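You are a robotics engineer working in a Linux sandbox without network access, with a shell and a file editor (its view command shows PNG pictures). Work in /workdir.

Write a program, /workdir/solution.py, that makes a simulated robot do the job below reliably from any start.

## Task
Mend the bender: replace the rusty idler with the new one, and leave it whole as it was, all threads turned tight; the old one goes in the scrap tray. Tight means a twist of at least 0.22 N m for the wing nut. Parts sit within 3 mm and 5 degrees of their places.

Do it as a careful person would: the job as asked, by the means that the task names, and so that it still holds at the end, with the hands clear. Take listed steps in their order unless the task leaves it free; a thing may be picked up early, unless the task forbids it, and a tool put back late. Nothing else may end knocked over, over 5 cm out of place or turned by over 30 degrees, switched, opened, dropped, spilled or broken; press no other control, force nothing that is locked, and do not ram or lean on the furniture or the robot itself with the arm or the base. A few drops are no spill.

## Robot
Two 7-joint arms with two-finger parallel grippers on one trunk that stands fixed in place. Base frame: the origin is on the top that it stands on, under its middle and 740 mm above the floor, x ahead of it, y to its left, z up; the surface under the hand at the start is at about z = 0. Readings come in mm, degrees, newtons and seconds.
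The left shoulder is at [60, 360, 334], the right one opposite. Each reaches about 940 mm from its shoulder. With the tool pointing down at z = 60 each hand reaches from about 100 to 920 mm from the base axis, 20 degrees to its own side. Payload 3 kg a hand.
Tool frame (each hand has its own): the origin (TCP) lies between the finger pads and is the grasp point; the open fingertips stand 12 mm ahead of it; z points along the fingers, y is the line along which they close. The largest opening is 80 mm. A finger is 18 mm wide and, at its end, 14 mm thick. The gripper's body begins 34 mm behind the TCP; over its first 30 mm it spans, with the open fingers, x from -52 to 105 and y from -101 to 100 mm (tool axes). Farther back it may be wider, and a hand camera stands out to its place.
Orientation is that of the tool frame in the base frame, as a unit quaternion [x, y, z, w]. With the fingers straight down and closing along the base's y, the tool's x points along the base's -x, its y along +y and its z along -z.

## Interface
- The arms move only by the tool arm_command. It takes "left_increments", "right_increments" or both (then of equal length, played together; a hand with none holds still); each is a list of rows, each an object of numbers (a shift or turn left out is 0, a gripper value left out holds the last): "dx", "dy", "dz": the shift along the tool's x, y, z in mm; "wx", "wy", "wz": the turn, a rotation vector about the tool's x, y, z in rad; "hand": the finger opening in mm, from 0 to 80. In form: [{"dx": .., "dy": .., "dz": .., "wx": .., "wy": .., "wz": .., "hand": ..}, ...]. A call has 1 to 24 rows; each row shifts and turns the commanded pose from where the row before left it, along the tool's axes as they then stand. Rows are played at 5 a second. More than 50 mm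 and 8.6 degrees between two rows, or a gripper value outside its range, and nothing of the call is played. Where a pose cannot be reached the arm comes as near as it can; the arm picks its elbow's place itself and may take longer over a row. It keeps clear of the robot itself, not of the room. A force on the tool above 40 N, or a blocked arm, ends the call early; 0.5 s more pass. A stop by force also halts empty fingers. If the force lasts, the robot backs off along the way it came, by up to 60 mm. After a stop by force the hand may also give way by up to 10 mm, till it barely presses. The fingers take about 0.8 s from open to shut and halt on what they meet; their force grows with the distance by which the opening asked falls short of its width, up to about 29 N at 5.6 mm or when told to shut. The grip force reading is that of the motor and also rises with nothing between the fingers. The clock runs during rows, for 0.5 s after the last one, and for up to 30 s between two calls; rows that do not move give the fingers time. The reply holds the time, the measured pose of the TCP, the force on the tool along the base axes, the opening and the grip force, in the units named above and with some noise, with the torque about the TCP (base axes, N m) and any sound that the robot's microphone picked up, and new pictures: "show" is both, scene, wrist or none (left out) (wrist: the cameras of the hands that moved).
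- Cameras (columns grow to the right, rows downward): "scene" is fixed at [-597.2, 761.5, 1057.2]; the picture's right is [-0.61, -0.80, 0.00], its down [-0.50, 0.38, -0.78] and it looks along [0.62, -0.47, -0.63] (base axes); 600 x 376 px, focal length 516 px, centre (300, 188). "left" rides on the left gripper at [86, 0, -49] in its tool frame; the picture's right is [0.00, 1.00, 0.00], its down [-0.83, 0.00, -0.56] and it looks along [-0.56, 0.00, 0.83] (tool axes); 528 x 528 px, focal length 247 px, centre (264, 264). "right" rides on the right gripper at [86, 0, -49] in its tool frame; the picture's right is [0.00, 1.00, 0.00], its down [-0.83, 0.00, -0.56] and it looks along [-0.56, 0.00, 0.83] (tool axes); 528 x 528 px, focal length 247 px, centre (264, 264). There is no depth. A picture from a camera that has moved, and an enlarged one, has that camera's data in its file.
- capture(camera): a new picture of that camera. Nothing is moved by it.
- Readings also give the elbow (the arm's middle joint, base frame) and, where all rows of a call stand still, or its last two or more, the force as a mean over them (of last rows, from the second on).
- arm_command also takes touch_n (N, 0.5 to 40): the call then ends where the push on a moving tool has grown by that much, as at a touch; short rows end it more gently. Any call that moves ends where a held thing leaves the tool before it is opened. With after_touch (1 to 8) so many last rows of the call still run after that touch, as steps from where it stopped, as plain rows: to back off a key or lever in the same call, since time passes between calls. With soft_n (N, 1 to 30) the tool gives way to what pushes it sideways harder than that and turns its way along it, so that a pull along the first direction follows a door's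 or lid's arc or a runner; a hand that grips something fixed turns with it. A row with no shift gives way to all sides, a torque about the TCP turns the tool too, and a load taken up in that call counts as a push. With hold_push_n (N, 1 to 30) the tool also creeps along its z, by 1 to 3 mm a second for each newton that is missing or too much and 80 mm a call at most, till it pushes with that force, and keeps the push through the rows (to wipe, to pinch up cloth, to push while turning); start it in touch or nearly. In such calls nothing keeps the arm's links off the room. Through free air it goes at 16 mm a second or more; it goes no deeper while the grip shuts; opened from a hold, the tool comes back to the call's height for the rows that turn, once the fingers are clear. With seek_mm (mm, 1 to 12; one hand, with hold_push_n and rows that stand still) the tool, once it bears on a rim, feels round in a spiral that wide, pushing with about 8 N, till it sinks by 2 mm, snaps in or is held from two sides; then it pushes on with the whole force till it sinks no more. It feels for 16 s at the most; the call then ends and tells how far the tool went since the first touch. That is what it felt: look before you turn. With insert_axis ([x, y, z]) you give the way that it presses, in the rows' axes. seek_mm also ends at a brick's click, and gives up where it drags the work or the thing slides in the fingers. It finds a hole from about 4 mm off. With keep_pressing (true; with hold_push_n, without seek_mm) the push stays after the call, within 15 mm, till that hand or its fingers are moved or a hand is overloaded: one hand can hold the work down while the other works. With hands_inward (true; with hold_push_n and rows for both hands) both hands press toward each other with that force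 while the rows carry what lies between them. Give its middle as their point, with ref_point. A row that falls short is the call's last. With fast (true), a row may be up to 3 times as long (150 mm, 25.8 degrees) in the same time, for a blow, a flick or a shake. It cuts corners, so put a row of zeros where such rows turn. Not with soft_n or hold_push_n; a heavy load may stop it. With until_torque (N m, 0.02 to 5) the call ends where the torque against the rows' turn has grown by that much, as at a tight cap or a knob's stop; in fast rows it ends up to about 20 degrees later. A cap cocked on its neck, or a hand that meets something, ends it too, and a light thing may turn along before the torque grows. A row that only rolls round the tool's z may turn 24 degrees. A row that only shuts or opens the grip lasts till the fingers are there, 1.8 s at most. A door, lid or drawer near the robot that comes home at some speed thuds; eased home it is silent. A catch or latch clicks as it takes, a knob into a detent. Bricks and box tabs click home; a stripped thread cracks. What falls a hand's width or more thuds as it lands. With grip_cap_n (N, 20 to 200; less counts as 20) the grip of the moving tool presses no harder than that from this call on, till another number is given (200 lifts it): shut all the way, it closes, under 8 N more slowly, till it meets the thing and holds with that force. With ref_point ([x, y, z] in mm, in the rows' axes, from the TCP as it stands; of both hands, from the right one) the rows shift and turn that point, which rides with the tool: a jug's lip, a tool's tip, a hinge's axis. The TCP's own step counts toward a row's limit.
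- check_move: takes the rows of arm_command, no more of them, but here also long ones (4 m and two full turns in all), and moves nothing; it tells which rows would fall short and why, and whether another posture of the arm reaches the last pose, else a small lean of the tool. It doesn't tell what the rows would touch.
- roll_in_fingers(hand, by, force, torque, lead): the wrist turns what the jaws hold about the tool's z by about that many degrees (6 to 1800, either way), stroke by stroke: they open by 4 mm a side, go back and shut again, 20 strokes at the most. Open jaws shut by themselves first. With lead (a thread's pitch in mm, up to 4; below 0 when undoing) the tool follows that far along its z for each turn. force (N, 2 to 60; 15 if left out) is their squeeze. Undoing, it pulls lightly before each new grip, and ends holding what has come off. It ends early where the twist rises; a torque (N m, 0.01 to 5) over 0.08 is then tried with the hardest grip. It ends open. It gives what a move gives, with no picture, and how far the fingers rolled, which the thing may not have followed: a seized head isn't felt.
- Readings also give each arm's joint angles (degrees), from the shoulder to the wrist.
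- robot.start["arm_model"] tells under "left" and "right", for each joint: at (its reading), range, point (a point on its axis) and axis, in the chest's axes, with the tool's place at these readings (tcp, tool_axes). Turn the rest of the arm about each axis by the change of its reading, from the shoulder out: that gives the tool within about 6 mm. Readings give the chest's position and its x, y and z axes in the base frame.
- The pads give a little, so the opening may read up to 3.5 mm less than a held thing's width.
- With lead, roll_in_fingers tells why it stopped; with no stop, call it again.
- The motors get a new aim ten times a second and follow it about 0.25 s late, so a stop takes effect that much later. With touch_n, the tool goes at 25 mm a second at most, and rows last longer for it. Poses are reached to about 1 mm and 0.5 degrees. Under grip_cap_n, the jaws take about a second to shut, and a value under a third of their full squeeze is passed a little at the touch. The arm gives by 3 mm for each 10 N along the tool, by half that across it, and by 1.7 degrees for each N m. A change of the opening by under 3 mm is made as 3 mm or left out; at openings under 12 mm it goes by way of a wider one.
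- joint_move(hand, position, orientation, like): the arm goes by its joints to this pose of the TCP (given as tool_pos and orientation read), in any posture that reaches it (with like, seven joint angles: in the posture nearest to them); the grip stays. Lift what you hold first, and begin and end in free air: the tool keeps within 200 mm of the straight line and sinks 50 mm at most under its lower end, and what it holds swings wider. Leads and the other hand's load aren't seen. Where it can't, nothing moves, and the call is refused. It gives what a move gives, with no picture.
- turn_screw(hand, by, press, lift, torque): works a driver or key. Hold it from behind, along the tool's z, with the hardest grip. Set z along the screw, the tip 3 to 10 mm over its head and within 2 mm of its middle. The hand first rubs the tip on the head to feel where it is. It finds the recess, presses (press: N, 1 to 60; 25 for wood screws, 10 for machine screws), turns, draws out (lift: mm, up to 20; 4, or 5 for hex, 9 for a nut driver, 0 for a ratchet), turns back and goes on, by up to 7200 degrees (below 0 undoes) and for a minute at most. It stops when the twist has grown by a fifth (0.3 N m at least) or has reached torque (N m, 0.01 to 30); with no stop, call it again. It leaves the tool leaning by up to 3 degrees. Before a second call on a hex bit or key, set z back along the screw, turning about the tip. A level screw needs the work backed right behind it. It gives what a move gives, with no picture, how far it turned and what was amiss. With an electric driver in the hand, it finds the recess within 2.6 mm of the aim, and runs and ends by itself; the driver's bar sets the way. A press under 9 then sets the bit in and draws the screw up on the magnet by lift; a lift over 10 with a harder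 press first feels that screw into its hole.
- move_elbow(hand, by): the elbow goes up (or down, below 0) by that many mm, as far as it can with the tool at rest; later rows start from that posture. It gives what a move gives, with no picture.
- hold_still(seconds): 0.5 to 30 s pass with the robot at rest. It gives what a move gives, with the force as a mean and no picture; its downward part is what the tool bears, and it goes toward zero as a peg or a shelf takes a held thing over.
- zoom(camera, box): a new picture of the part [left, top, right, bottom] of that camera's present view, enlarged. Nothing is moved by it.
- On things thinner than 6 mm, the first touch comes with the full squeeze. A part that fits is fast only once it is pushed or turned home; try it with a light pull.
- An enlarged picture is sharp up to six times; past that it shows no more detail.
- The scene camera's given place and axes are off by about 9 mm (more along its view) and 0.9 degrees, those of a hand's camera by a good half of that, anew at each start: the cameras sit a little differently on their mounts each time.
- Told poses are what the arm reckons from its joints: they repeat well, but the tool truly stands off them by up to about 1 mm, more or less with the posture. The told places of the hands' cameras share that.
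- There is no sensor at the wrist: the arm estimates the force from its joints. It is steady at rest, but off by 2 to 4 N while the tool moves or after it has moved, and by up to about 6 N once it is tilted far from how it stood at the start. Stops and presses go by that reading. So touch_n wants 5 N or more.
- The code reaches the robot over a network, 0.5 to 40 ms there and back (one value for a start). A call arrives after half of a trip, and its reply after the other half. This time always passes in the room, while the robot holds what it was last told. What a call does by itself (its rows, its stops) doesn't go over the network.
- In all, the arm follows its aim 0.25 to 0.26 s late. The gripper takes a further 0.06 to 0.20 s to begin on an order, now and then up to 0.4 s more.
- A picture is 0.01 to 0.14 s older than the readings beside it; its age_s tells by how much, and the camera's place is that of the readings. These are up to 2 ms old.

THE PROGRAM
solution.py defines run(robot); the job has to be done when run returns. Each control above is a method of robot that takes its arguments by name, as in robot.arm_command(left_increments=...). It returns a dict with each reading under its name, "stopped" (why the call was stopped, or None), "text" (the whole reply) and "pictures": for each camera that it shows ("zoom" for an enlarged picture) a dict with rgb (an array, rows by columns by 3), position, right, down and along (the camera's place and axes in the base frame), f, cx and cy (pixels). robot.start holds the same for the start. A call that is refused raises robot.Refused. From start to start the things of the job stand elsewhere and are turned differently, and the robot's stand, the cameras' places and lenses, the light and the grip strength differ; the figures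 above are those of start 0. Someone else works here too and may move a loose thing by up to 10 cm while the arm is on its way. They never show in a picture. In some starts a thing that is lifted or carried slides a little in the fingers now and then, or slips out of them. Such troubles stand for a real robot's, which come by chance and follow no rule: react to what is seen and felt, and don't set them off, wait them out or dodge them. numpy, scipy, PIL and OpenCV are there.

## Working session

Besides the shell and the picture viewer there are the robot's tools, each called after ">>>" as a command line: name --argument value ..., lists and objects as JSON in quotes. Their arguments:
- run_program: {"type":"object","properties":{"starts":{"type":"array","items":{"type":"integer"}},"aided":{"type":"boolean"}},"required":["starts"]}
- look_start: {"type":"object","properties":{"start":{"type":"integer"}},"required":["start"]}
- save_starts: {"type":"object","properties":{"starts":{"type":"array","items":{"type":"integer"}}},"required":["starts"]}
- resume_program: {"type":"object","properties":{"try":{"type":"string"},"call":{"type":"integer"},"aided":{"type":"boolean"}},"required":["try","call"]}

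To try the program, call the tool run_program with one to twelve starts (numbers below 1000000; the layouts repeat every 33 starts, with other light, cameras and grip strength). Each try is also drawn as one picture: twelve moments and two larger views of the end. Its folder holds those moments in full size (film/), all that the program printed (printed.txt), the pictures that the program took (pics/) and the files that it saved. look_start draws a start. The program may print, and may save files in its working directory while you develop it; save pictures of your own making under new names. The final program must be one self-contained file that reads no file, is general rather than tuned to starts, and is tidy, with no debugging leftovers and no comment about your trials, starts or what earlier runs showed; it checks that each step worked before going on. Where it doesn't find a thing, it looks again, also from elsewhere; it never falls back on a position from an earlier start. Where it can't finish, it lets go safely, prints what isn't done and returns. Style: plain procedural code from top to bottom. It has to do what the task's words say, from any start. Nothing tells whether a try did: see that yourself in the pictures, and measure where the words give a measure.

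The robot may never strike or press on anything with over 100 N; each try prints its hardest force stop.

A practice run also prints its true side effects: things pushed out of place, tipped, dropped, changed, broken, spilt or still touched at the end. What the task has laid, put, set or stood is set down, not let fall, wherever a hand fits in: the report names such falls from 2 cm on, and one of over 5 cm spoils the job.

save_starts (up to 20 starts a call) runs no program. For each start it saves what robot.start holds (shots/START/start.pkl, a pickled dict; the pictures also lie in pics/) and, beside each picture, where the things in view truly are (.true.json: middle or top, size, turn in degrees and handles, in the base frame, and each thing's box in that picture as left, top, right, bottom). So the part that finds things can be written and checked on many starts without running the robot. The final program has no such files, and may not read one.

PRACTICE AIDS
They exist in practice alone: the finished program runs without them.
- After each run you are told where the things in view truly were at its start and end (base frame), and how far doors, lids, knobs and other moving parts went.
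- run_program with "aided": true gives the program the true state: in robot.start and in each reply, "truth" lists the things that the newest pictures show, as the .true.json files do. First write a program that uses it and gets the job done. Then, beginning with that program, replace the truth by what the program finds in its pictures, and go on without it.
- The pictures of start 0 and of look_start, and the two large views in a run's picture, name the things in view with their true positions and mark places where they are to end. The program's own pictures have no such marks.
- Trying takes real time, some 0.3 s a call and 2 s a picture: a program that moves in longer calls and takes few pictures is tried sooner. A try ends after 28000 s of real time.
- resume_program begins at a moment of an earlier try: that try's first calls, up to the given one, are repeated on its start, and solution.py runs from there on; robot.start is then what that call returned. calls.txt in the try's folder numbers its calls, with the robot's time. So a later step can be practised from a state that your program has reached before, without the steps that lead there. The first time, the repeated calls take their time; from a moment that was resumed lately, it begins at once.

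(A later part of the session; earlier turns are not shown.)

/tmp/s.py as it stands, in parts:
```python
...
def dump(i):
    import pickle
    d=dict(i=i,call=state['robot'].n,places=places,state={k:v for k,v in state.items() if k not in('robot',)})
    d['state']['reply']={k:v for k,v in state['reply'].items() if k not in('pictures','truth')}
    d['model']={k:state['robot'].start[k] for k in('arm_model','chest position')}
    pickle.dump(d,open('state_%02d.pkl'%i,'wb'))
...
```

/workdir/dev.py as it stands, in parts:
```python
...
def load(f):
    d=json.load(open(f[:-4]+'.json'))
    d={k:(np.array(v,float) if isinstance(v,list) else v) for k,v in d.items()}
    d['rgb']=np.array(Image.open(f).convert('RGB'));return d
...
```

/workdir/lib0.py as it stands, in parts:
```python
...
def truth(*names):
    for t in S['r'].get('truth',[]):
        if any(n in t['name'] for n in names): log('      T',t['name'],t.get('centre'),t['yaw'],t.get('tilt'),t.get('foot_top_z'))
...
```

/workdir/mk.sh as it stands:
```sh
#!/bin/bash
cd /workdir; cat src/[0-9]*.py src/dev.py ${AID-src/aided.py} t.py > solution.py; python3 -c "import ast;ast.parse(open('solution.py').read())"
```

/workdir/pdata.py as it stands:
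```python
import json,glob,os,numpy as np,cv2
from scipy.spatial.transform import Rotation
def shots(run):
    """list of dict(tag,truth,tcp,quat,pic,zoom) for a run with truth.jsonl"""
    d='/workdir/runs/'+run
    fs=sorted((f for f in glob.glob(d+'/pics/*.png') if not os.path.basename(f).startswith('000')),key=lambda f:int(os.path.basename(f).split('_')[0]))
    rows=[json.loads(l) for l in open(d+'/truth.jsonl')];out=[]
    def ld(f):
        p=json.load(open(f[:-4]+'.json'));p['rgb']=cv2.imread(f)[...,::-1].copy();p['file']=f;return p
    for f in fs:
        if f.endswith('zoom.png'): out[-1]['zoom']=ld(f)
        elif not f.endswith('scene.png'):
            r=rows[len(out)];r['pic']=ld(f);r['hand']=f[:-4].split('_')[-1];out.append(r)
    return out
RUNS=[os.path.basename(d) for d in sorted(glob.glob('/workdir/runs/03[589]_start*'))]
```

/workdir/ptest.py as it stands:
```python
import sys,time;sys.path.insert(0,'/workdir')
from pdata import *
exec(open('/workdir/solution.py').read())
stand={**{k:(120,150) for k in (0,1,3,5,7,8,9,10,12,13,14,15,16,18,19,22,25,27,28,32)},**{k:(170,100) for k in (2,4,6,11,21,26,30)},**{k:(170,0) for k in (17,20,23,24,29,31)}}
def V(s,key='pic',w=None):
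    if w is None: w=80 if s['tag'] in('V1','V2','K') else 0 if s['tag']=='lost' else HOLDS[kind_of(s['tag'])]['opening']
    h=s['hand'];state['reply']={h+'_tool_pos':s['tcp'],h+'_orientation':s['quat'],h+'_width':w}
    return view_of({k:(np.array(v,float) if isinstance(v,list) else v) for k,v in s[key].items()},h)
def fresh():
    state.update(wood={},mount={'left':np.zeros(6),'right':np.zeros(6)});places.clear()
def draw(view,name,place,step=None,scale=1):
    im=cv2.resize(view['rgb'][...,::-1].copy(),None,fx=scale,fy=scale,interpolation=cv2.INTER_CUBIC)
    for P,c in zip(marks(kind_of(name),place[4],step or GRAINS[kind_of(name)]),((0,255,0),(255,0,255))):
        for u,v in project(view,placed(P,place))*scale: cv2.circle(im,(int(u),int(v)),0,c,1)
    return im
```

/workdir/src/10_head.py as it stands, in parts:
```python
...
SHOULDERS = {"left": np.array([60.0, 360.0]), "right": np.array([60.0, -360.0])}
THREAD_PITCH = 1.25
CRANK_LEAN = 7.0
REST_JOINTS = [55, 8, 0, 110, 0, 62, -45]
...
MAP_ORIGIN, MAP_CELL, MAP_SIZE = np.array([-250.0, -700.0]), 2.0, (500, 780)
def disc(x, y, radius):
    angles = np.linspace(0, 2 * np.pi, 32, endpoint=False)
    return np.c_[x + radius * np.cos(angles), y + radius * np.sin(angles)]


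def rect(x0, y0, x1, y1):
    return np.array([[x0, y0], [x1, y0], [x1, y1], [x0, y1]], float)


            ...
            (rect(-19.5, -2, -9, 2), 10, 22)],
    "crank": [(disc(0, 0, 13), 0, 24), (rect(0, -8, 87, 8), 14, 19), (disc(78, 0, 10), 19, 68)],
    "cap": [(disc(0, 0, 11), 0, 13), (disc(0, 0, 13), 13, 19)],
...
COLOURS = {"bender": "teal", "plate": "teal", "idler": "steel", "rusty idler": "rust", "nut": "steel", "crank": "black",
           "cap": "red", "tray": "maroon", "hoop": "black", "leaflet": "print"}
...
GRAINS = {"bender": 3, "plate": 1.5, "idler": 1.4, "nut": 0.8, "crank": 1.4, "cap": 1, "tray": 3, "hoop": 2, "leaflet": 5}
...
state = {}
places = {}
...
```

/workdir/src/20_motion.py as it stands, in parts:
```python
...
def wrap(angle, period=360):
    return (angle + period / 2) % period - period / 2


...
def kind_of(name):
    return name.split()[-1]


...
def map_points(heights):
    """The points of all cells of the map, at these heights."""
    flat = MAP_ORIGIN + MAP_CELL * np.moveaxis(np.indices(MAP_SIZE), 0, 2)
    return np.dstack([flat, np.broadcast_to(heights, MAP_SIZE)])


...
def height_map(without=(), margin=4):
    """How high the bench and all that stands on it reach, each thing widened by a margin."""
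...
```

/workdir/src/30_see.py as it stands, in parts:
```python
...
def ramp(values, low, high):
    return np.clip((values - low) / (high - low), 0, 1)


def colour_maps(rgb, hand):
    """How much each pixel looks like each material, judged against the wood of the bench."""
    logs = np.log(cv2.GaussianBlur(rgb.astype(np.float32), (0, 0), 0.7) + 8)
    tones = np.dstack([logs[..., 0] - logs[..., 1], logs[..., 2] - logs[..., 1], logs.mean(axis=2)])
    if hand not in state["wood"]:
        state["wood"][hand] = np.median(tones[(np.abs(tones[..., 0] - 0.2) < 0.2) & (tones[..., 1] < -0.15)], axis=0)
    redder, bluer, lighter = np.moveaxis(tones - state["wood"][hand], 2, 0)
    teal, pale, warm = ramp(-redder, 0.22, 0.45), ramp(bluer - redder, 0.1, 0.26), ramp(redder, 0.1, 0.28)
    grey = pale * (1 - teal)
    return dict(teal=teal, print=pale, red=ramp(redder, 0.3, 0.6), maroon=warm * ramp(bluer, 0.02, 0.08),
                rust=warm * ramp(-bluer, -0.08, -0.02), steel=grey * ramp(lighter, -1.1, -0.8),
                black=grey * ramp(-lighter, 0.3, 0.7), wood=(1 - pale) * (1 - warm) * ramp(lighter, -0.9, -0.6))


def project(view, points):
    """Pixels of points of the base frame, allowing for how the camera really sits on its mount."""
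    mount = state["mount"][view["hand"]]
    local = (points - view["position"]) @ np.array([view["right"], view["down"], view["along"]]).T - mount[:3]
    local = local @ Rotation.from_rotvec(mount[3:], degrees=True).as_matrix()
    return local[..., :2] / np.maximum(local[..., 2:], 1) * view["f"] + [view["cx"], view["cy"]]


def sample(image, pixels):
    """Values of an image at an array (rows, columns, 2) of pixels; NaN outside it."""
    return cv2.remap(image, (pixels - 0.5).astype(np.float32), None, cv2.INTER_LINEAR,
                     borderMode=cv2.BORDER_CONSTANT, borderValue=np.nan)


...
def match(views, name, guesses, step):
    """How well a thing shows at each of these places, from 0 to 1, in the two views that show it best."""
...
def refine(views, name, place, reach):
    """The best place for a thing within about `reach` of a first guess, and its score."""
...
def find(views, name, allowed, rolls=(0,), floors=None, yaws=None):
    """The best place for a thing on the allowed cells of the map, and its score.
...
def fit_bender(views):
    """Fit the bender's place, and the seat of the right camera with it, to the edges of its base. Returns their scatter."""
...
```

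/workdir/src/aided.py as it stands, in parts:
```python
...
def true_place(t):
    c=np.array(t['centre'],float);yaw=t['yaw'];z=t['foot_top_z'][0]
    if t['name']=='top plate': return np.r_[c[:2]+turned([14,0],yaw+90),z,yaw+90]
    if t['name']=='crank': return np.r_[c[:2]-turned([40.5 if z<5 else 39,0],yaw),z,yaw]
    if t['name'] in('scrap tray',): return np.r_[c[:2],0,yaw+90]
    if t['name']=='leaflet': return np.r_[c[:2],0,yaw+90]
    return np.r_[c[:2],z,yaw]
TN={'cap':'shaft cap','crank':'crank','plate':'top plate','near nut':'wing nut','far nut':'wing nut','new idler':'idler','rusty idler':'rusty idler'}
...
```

```bash
cd /workdir && cat > /tmp/t2.py <<'E'
exec(open('/workdir/ptest.py').read())
np.set_printoptions(precision=1,suppress=True,linewidth=200)
import pickle
M={}
for run in RUNS:
    S=shots(run);fresh();t0=time.time()
    vs=[V(s) for s in S[:5]]
    st=int(run.split('start')[1]);C=stand[st%33]
    places['bender']=np.array([*C,0,0,0.]);fit_bender(vs);M[run]=state['mount']['right'].copy()
    T=[t for s in S[:5] for t in s['truth'] if 'centre' in t]
    P=map_points(0);allowed=(P[...,0]>-60)&(P[...,0]<650)&(np.abs(P[...,1])<650)
    out=[]
    for name,tn,yaws,v in(('tray','scrap tray',(-90,90),vs),('leaflet','leaflet',(-60,60),vs[:3])):
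        t0=time.time();p,sc=find(v,name,allowed,yaws=yaws);tp=[true_place(t) for t in T if t['name']==tn][0]
        out.append('%s %s %.0f %.2f (%.1fs)'%(name,p[:2]-tp[:2],wrap(p[3]-tp[3]),sc,time.time()-t0))
    t0=time.time();p,sc=find(vs[:2],'hoop',allowed);out.append('hoop %s %.2f (%.1f)'%(p[:2]-C,sc,time.time()-t0))
    print(run,*out,sep=' | ')
pickle.dump(M,open('/tmp/mounts.pkl','wb'))
E
python3 /tmp/t2.py
```

```text
035_start0 | tray [0.4 1.5] -0 0.52 (2.6s) | leaflet [2.2 0.2] -0 0.62 (2.0s) | hoop [ -34.  -189.5] 0.06 (0.2)
035_start1 | tray [-1.1  1.5] 0 0.60 (2.4s) | leaflet [-0.5  0.6] 1 0.47 (2.1s) | hoop [ 317.5 -295.5] 0.14 (0.2)
035_start15 | tray [-0.9  0.9] -0 0.55 (2.6s) | leaflet [1.5 1.6] 1 0.62 (2.0s) | hoop [ 25.8 -19.6] 0.04 (0.2)
035_start16 | tray [-0.   1.2] 0 0.53 (2.4s) | leaflet [ 4.1 -1.5] 0 0.54 (2.0s) | hoop [ 318.6 -297.1] 0.16 (0.2)
035_start17 | tray [2.2 1.9] 1 0.35 (2.2s) | leaflet [2.8 1.7] -0 0.62 (2.0s) | hoop [-78.  -48.7] 0.03 (0.2)
035_start2 | tray [-0.6  1.2] 0 0.46 (2.6s) | leaflet [ 0.9 -0.4] 0 0.72 (2.0s) | hoop [-195.3 -102. ] 0.07 (0.2)
035_start23 | tray [0.8 0.9] 1 0.37 (2.2s) | leaflet [ 3.5 -3.9] 0 0.66 (2.2s) | hoop [-80.1 -50.4] 0.04 (0.1)
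035_start30 | tray [0.  0.7] 0 0.52 (2.2s) | leaflet [2.  0.8] -0 0.55 (2.0s) | hoop [ 317.4 -297. ] 0.11 (0.2)
038_start11 | tray [1.1 0.7] 1 0.58 (2.5s) | leaflet [2.1 0.8] -0 0.54 (2.0s) | hoop [ 316.3 -298.7] 0.09 (0.1)
038_start12 | tray [0.1 1.7] 0 0.50 (2.5s) | leaflet [ 0.2 -4.6] -0 0.45 (2.0s) | hoop [ 317.9 -295.7] 0.12 (0.2)
038_start13 | tray [-1.7  0.8] 0 0.54 (2.7s) | leaflet [ 2.1 -3.5] 0 0.65 (2.0s) | hoop [ 316.1 -298.2] 0.11 (0.2)
038_start14 | tray [0.1 1.6] -0 0.56 (2.8s) | leaflet [ 2.  -0.6] -0 0.58 (2.1s) | hoop [ 316.7 -296.5] 0.11 (0.2)
038_start16 | tray [0.1 2.1] 0 0.53 (2.5s) | leaflet [2.8 0.1] 0 0.57 (2.1s) | hoop [ 318.4 -295.9] 0.15 (0.2)
038_start2 | tray [-0.7  1.8] 0 0.46 (2.6s) | leaflet [ 1.8 -1.6] 0 0.72 (2.0s) | hoop [-193.5 -101.7] 0.06 (0.2)
038_start22 | tray [-1.7  0.6] -0 0.55 (2.4s) | leaflet [-1.2 -7.4] -0 0.52 (2.0s) | hoop [121.   16.6] 0.04 (0.2)
038_start25 | tray [-0.7  0.5] -0 0.56 (2.5s) | leaflet [ 3.5 -2.3] 1 0.53 (2.0s) | hoop [ 318.1 -297. ] 0.12 (0.1)
038_start29 | tray [0.3 0.6] 1 0.32 (2.1s) | leaflet [ 2.6 -3. ] -0 0.67 (2.0s) | hoop [-172.2  -12.1] 0.05 (0.2)
038_start3 | tray [-0.1  1.3] 0 0.54 (2.5s) | leaflet [ 2.6 -1.1] -1 0.60 (2.0s) | hoop [ 317.  -296.3] 0.11 (0.1)
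038_start30 | tray [ 0.4 11.3] 1 0.42 (2.4s) | leaflet [ 3.5 -0. ] -0 0.54 (2.0s) | hoop [ 317.2 -297.6] 0.12 (0.2)
038_start8 | tray [-1.7  0.9] -0 0.59 (2.5s) | leaflet [ 2.8 -2. ] 0 0.63 (2.1s) | hoop [ 316.4 -299.2] 0.15 (0.2)
039_start28 | tray [-1.4  2.1] 0 0.55 (2.4s) | leaflet [ 3.4 -1. ] 0 0.55 (2.0s) | hoop [84.8  9.1] 0.03 (0.2)
```

```bash
cd /workdir && cat > /tmp/t3.py <<'E'
exec(open('/workdir/ptest.py').read())
import pickle
M=pickle.load(open('/tmp/mounts.pkl','rb'))
ims=[]
for run in ['035_start0','035_start17','035_start2','038_start22','038_start29','039_start28','038_start30','038_start12']:
    S=shots(run);fresh();state['mount']['right']=M[run]
    vs=[V(s) for s in S[:2]]
    w=np.fmin.reduce([sample(v['maps']['wood'],project(v,map_points(0))) for v in vs])
    w2=np.fmax.reduce([sample(v['maps']['wood'],project(v,map_points(0))) for v in vs])
    bare=distance_transform_edt(w>0.5)*2>30
    im=np.dstack([np.nan_to_num(w,nan=0.3)*255]*3).astype(np.uint8);im[bare]=(0,200,0)
    cnt=(w2>0.5).sum(axis=1)*2
    end=MAP_ORIGIN[0]+2*np.flatnonzero(cnt>150).max()
    print(run,end,stand[int(run.split('start')[1])%33][0]+460)
    ims.append(cv2.resize(im,None,fx=.6,fy=.6,interpolation=cv2.INTER_AREA))
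cv2.imwrite('/tmp/m.png',np.vstack([np.hstack(ims[:4]),np.hstack(ims[4:])]))
E
python3 /tmp/t3.py
```

```text
035_start0 578.0 580
035_start17 632.0 630
035_start2 630.0 630
038_start22 580.0 580
038_start29 630.0 630
039_start28 580.0 580
038_start30 632.0 630
038_start12 582.0 580
```

View /tmp/m.png

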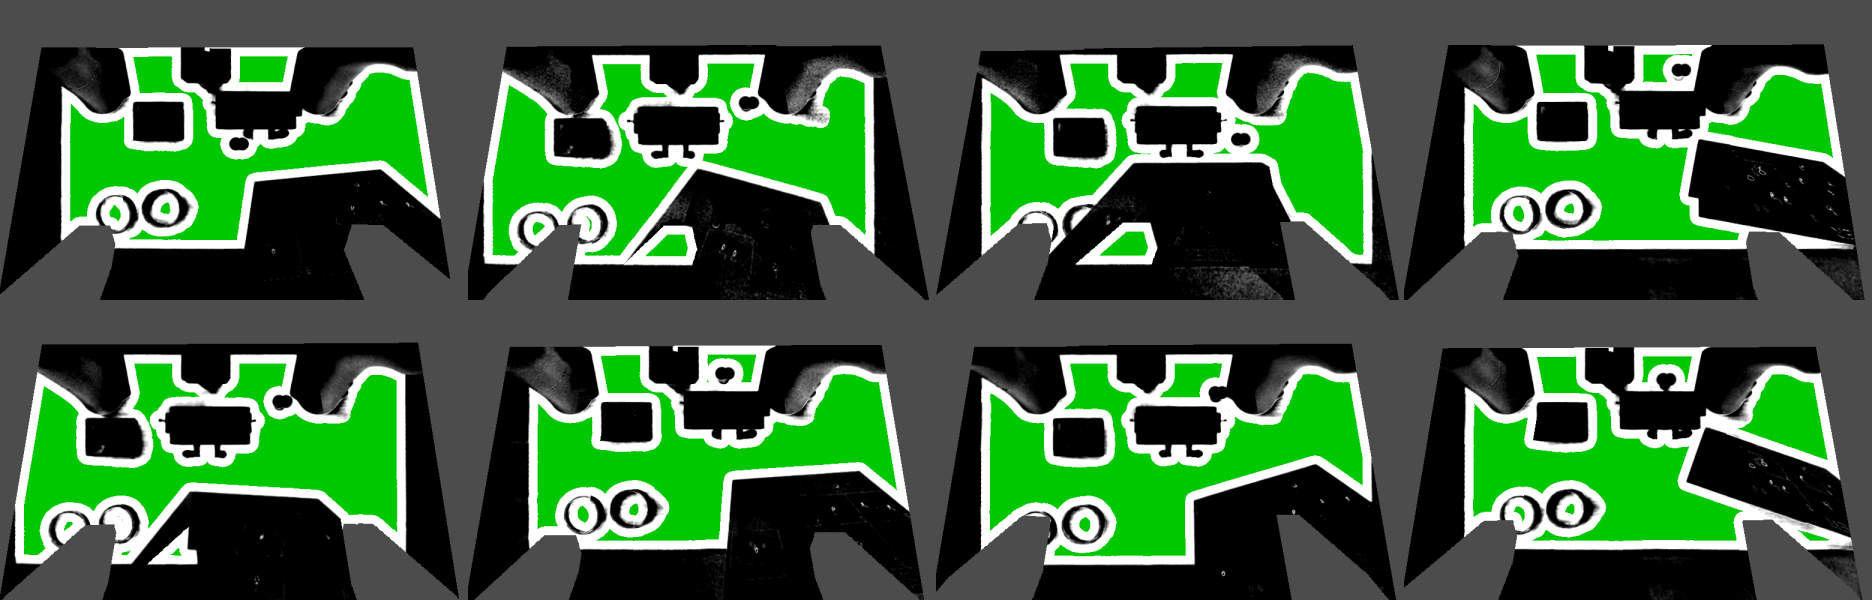

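```bash
cd /workdir && grep -h "not where" runs/0[23]*/log.txt | sort | uniq -c; grep -H "^look" runs/03*/log.txt | sed 's/  */ /g' | awk '{print}' | python3 -c "
import sys,re
for l in sys.stdin:
    v=[float(x) for x in re.findall(r'-?\d+\.?\d*',l.split('[')[-1])]
    if max(abs(x) for x in v[:2])>2 or abs(v[3])>3: print(l.strip()[:170])
"; ls runs/035_start1
```

```text
      1 SETBACK the far nut is not where it was
runs/033_start17/log.txt:look rusty idler [ 404. -390.8 0. 0. ] [ 405. -385. 0. -130.] tilt 0 [1. 5.8 0. 0. ]
runs/034_start17/log.txt:look plate [ 345.3 -134.5 0. 0. ] [ 351. -134.8 0. 1. ] tilt 0 [ 5.7 -0.2 0. 1. ]
runs/034_start23/log.txt:look far nut [ 375. -285.4 0. 55.6] [ 375. -285. 0. -128.] tilt 0 [-0. 0.4 0. -3.6]
runs/035_start1/log.txt:look far nut [269.9 120.9 0. 89.2] [271. 121. 0. 78.] tilt 0 [ 1.1 0.1 0. -11.2]
runs/035_start17/log.txt:look near nut [ 375.9 -285.4 0. 78.7] [ 376. -285. 0. -109.] tilt 0 [ 0.1 0.4 0. -7.7]
runs/035_start23/log.txt:look near nut [330.3 15.2 0. 108.9] [330. 16. 0. -77.] tilt 0 [-0.3 0.8 0. -5.9]
calls.txt
film
film.png
log.txt
pics
printed.txt
solution.py
state_00.pkl
state_01.pkl
state_02.pkl
state_03.pkl
state_04.pkl
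state_05.pkl
state_06.pkl
state_07.pkl
state_08.pkl
state_09.pkl
state_10.pkl
state_11.pkl
state_12.pkl
truth.jsonl
```

```bash
cd /workdir && cat > /tmp/t4.py <<'E'
exec(open('/workdir/ptest.py').read())
np.set_printoptions(precision=1,suppress=True,linewidth=200)
import pickle
M=pickle.load(open('/tmp/mounts.pkl','rb'))
for run in RUNS:
    S=shots(run);fresh();state['mount']['right']=M[run]
    vs=[V(s) for s in S[:5]]
    st=int(run.split('start')[1]);C=stand[st%33]
    T=[t for s in S[:5] for t in s['truth'] if 'centre' in t]
    places['bender']=np.array([*C,0,0,0.]);state['bench end']=C[0]+460
    for name,tn in (('tray','scrap tray'),('leaflet','leaflet')): places[name]=np.r_[[true_place(t) for t in T if t['name']==tn][0],0]
    allowed=height_map(margin=2)==0
    from itertools import compress
    tp=[true_place(t) for t in T if t['name']=='idler' and t['centre'][2]<20][0]
    for x,y in SHOULDERS.values():
        P=map_points(0);r=np.linalg.norm(P[...,:2]-[x,y],axis=2);allowed|=(r>85)&(r<110)&(P[...,0]>x-20)
    t0=time.time();p,sc=find(vs,'new idler',allowed)
    a2=allowed&(np.linalg.norm(map_points(0)[...,:2]-tp[:2],axis=2)>40)
    p2,sc2=find(vs,'new idler',a2)
    per=[match([v],'new idler',np.r_[tp,0][None],1.4)[0] for v in vs]
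    print(run,tp[:2],p[:2]-tp[:2],'%.2f'%sc,'| other',p2[:2],'%.2f'%sc2,(np.array(per)*100).round(),'%.1f'%(time.time()-t0))
E
python3 /tmp/t4.py
```

```text
035_start0 [232.  94.] [-2.2 -1.1] 0.73 | other [ 12.9 -60. ] 0.17 [52. 66. 39. 37. 58.] 0.7
035_start1 [177. 328.] [-2.  -1.5] 0.70 | other [ 14.  -58.2] 0.16 [44. 54. 40. 35. 40.] 0.6
035_start15 [166. 401.] [-1.5 -2.7] 0.59 | other [338.7 183.4] 0.16 [ 0. 55. 27. 34.  6.] 0.7
035_start16 [105. 511.] [ 1.5 -1.1] 0.36 | other [ 67.3 261.2] 0.14 [ 0. 42.  0. 14.  0.] 0.7
035_start17 [102. 223.] [0.8 0.2] 0.69 | other [-64.9  74.2] 0.18 [50. 45. 68. 50. 63.] 0.6
035_start2 [218. 300.] [-1.1 -1.3] 0.72 | other [ 68.  258.7] 0.18 [45. 64. 44. 38. 61.] 0.8
035_start23 [ 63. 205.] [ 0.7 -0.1] 0.71 | other [-67.3  73.7] 0.18 [59. 48. 77. 49. 55.] 0.7
035_start30 [ 71. 230.] [ 0.3 -0.6] 0.65 | other [-66.   71.6] 0.19 [46. 55. 67. 25.  0.] 0.6
038_start11 [181. 350.] [ 0.6 -1.1] 0.69 | other [35.7 30.5] 0.18 [31. 61. 55. 41. 65.] 0.7
038_start12 [ 29. 167.] [ 0.8 -0.1] 0.78 | other [ 14.3 -59.3] 0.15 [54. 47. 74. 71. 63.] 0.6
038_start13 [186. 327.] [ 0.3 -1.5] 0.73 | other [ 13.8 -59.5] 0.15 [38. 51. 50. 45. 57.] 0.7
038_start14 [280. 366.] [-0.9 -2.3] 0.70 | other [336.9 149.3] 0.16 [17. 52. 25.  0. 34.] 0.6
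038_start16 [105. 511.] [ 1.2 -1.7] 0.37 | other [197.6 138.9] 0.15 [ 0. 41.  0. 13.  0.] 0.6
038_start2 [218. 300.] [-1.1 -1.1] 0.73 | other [ 68.1 259.3] 0.18 [52. 64. 52. 44. 61.] 0.8
038_start22 [  0. 214.] [ 0.2 -0.7] 0.79 | other [23.4 46.3] 0.16 [54. 66. 77. 68. 68.] 0.8
038_start25 [231. 393.] [ 0.4 -0.7] 0.64 | other [345.  190.9] 0.16 [ 0. 53. 46. 36. 68.] 0.8
038_start29 [ 98. 229.] [ 0.9 -0.4] 0.66 | other [383.6 -48.5] 0.19 [52. 50. 69. 38. 34.] 0.7
038_start3 [206. 415.] [ 0.3 -1.8] 0.59 | other [327.4 169.7] 0.17 [  0.  60.  31.  21. -77.] 0.7
038_start30 [ 71. 230.] [ 0.5 -0.9] 0.65 | other [-66.4  72.1] 0.19 [46. 56. 62. 30.  0.] 0.6
038_start8 [ 17. 150.] [ 0.9 -1. ] 0.74 | other [ 13.7 -58.3] 0.16 [44. 48. 59. 62. 63.] 0.6
039_start28 [ 10. 149.] [0.9 1.1] 0.81 | other [342.4 189. ] 0.16 [54. 51. 59. 64. 49.] 0.7
```

```bash
cd /workdir && cat > /tmp/t5.py <<'E'
import json,glob,numpy as np
for d in sorted(glob.glob('/workdir/runs/03[4589]_start*')):
    try: rows=[json.loads(l) for l in open(d+'/truth.jsonl')]
    except: continue
    st=int(d.split('start')[1])%33
    T0=[t for f in glob.glob(f'/workdir/shots/{st}/pics/*.true.json') for t in json.load(open(f))['things'] if 'centre' in t]
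    out=set()
    for r in rows:
        for t in r['truth'] or []:
            if 'centre' not in t: continue
            if t['name'] in('scrap tray','leaflet','hoop','bent hoop') or (t['name']=='idler' and t['centre'][2]<20 and r['tag'] in('V1','V2','K')) or 'hoop' in t['name'] or 'ring' in t['name']:
                c=[np.linalg.norm(np.subtract(u['centre'],t['centre'])) for u in T0 if u['name']==t['name']]
                if c and min(c)>3: out.add((t['name'],round(min(c))))
    print(d[14:],out)
print({t['name'] for t in T0})
E
python3 /tmp/t5.py | grep -v "set()"; cat runs/035_start1/printed.txt | head -20
```

```text
034_start16 {('idler', 319)}
034_start17 {('leaflet', 18), ('leaflet', 19)}
035_start16 {('idler', 319)}
038_start14 {('leaflet', 9)}
038_start16 {('idler', 319)}
{'shaft cap', 'crank', 'top plate', 'leaflet', 'idler', 'rusty idler', 'wing nut', 'scrap tray', 'rolled hoop'}
fit_nut far nut the far nut is not where it was
all done
```

```bash
cd /workdir && cat > /tmp/t6.py <<'E'
exec(open('/workdir/ptest.py').read())
np.set_printoptions(precision=1,suppress=True,linewidth=200)
import pickle
M=pickle.load(open('/tmp/mounts.pkl','rb'))
ims=[]
want=sys.argv[1:]
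for run in RUNS:
    S=shots(run);fresh();state['mount']['right']=M[run];V(S[0])
    for s in S[5:]:
        name=s['tag']
        if name=='lost' or kind_of(name) not in want: continue
        ts=[t for t in s['truth'] if t['name']==TN[name] and t['foot_top_z'][0]<10]
        t=min(ts,key=lambda t:np.linalg.norm(true_place(t)[:2]-s['tcp'][:2]));tp=np.r_[true_place(t),0];tp[2]=0
        v=V(s,'zoom' if 'zoom' in s else 'pic');t0=time.time()
        p,sc=refine([v],name,tp+[3,-2,0,4,0],8)
        d=p-tp;d[3]=wrap(d[3]);print(run,name,s['hand'],'tilt',t['tilt'],d[[0,1,3]],'%.2f'%sc,'true %.2f'%match([v],name,tp[None],GRAINS[kind_of(name)])[0],v['rgb'].shape,'%.1f'%(time.time()-t0))
        im=draw(v,name,p);m=np.nan_to_num(v['maps'][COLOURS.get(name,COLOURS[kind_of(name)])],nan=.3)
        ims.append(np.vstack([cv2.resize(im,(380,380),interpolation=cv2.INTER_AREA),cv2.resize(np.dstack([m*255]*3).astype(np.uint8),(380,380))]))
ims=ims[:10]
while len(ims)%5: ims.append(ims[0]*0)
cv2.imwrite('/tmp/m.png',np.vstack([np.hstack(ims[i:i+5]) for i in range(0,len(ims),5)]))
E
python3 /tmp/t6.py cap crank plate
```

```text
035_start0 plate right tilt 0 [ 0.3 -1.  -0.5] 0.74 true 0.55 (528, 528, 3) 0.2
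035_start1 plate right tilt 0 [-1.3 -0.4  0.4] 0.77 true 0.67 (528, 528, 3) 0.0
035_start1 crank right tilt 9 [-1.  -0.5  0.3] 0.63 true 0.50 (528, 528, 3) 0.1
035_start1 cap right tilt 0 [-0.7 -0.2  4. ] 0.50 true 0.42 (528, 528, 3) 0.0
035_start17 plate right tilt 0 [ 0.8 -0.4  0.6] 0.78 true 0.69 (528, 528, 3) 0.0
035_start17 crank right tilt 9 [10.1  0.4  0.4] 0.63 true 0.56 (528, 528, 3) 0.0
035_start17 cap right tilt 0 [ 0.6 -0.3  4. ] 0.50 true 0.41 (528, 528, 3) 0.0
035_start23 plate right tilt 0 [-0.1 -1.   0.4] 0.78 true 0.72 (528, 528, 3) 0.0
035_start23 crank right tilt 9 [-0.4 -0.7  0.6] 0.66 true 0.62 (528, 528, 3) 0.0
035_start23 cap right tilt 0 [ 0.3 -1.8  4. ] 0.50 true 0.30 (528, 528, 3) 0.0
038_start25 crank right tilt 88 [  2.7 -15.   10.9] 0.03 true -0.02 (528, 528, 3) 0.0
```

View /tmp/m.png

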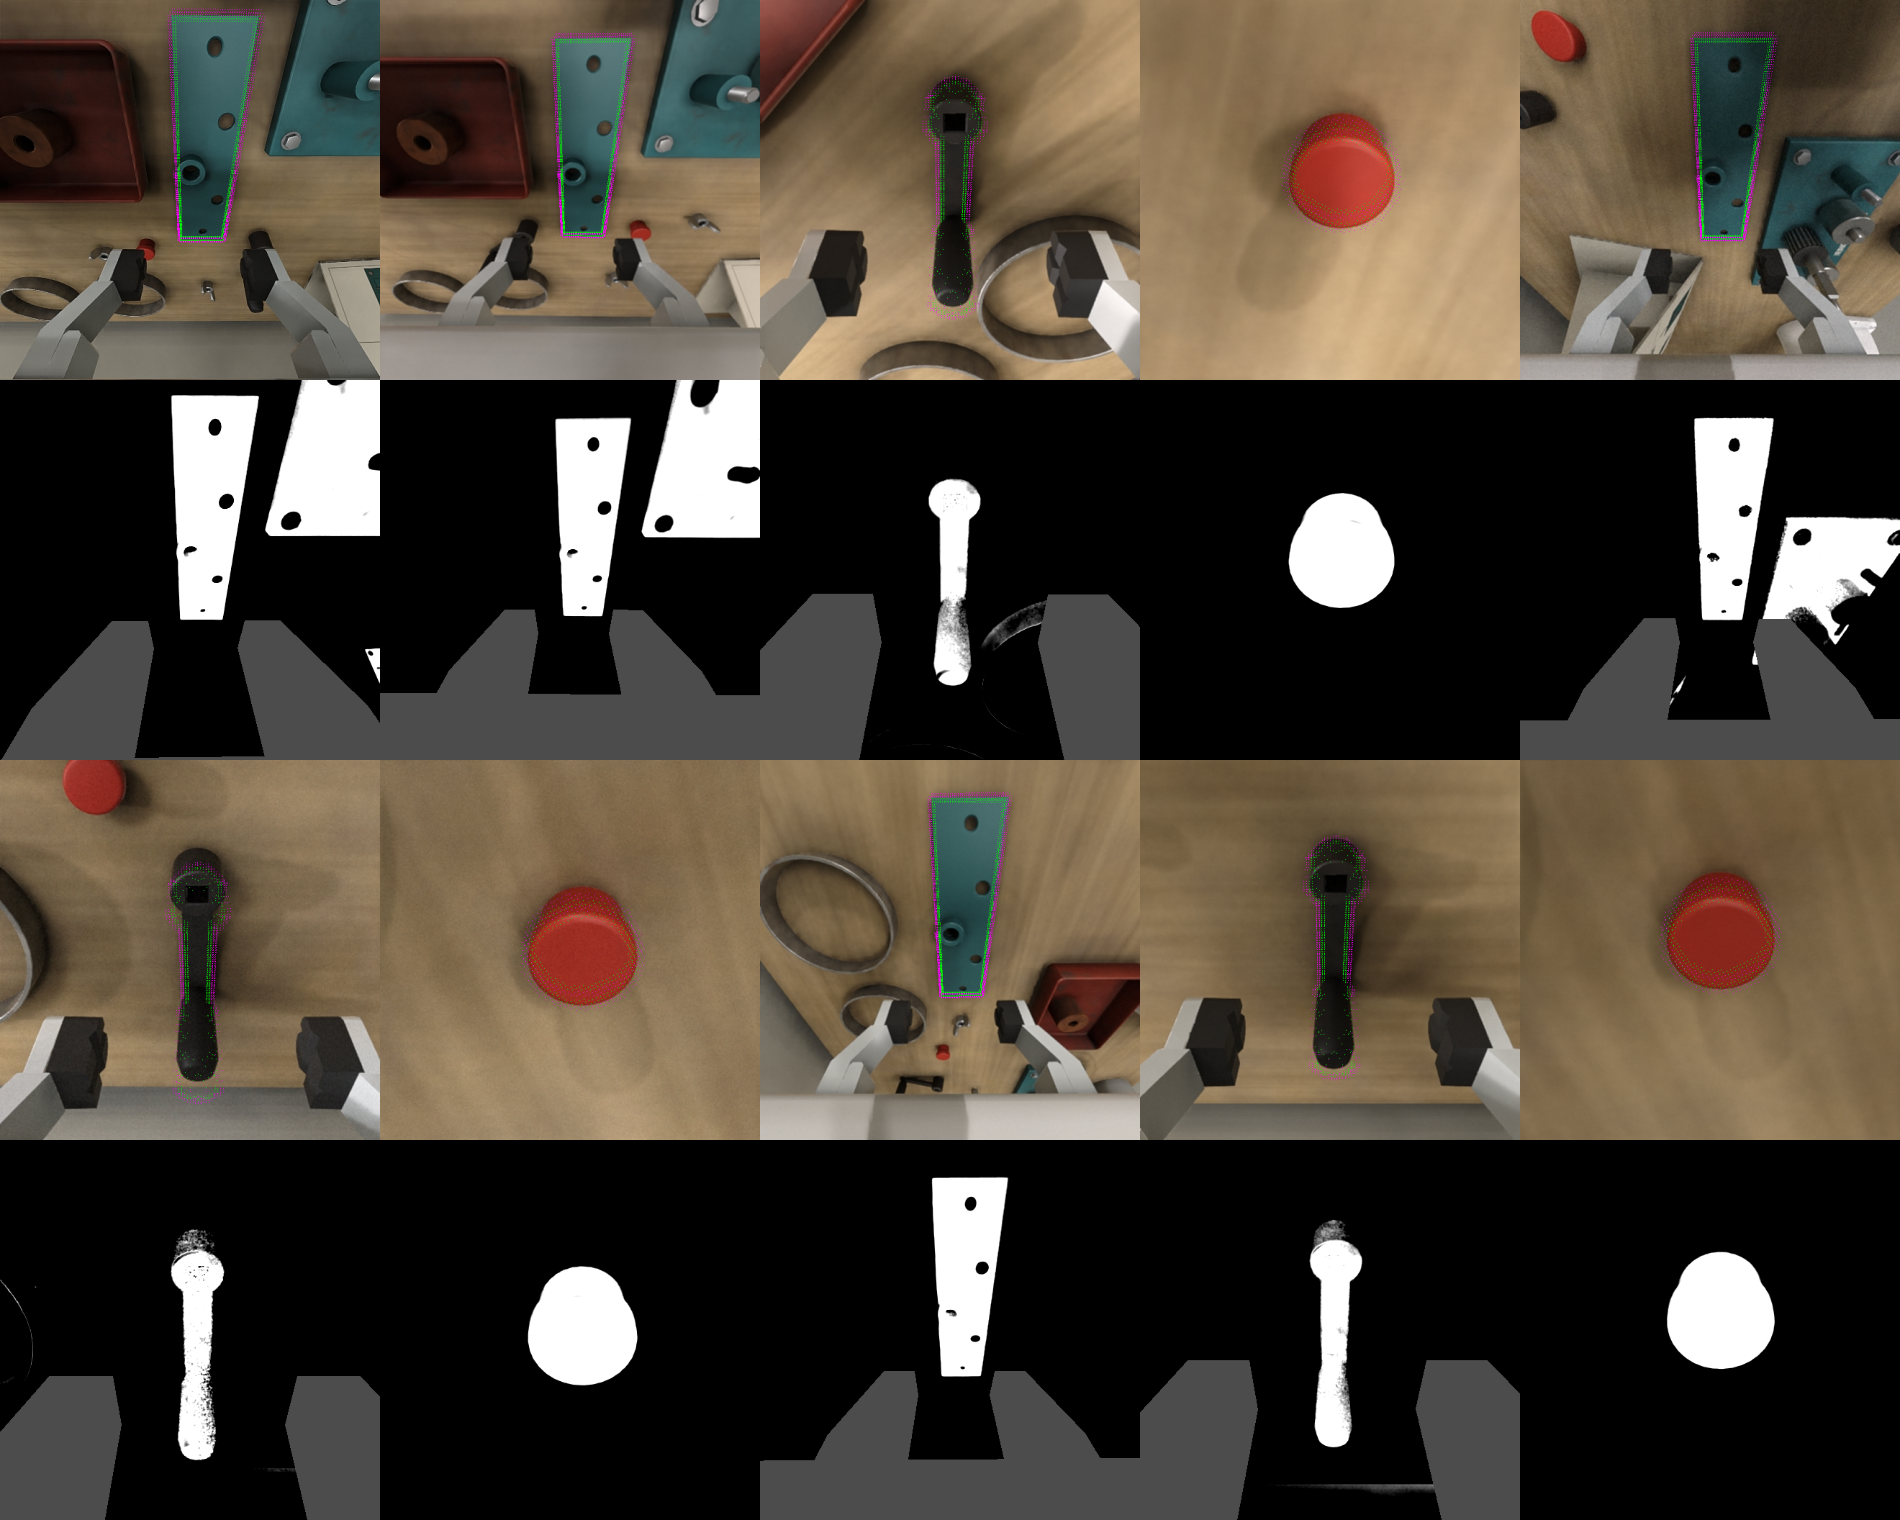

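```bash
cd /workdir && python3 - <<'E'
s=open('src/10_head.py').read()
s=s.replace('''(rect(0, -8, 87, 8), 14, 19), (disc(78, 0, 10), 19, 68)],''','''(rect(0, -8, 87, 8), 14, 19), (disc(78, 0, 8.5), 19, 45),
              (disc(78, 0, 10), 45, 62), (disc(78, 0, 7), 62, 68)],''').replace("CRANK_LEAN = 7.0","CRANK_LEAN = 8.0")
open('src/10_head.py','w').write(s)
s=open('src/30_see.py').read()
s=s.replace("black=grey * ramp(-lighter, 0.3, 0.7),","black=(1 - teal) * (1 - warm) * ramp(0.4 * pale - lighter, 0.7, 1.0),")
open('src/30_see.py','w').write(s)
E
./mk.sh; python3 /tmp/t6.py crank nut
```

```text
035_start1 far nut right tilt 0 [-2.2  0.  -0.1] 0.84 true 0.10 (528, 528, 3) 0.1
035_start1 far nut right tilt 0 [-2.   0.1  0.2] 0.83 true 0.12 (528, 528, 3) 0.0
035_start1 near nut right tilt 0 [-1.1  0.3  0.3] 0.68 true 0.33 (528, 528, 3) 0.0
035_start1 crank right tilt 9 [-3.3  2.4 -0. ] 0.56 true 0.46 (528, 528, 3) 0.2
035_start17 far nut right tilt 0 [ 1.6 -0.6  0.4] 0.68 true 0.18 (528, 528, 3) 0.0
035_start17 near nut right tilt 0 [ 1.   0.2 -0.3] 0.79 true 0.52 (528, 528, 3) 0.0
035_start17 crank right tilt 9 [-0.3  0.5 -0.2] 0.56 true 0.53 (528, 528, 3) 0.0
035_start23 far nut right tilt 0 [-0.2 -1.2  0.2] 0.72 true 0.44 (528, 528, 3) 0.0
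035_start23 near nut right tilt 0 [ 1.  -1.1  0.2] 0.80 true 0.40 (528, 528, 3) 0.0
035_start23 crank right tilt 9 [-2.7 -0.7  0. ] 0.50 true 0.39 (528, 528, 3) 0.1
038_start25 crank right tilt 88 [ -2.3 -19.3  13.1] 0.09 true -0.01 (528, 528, 3) 0.1
```

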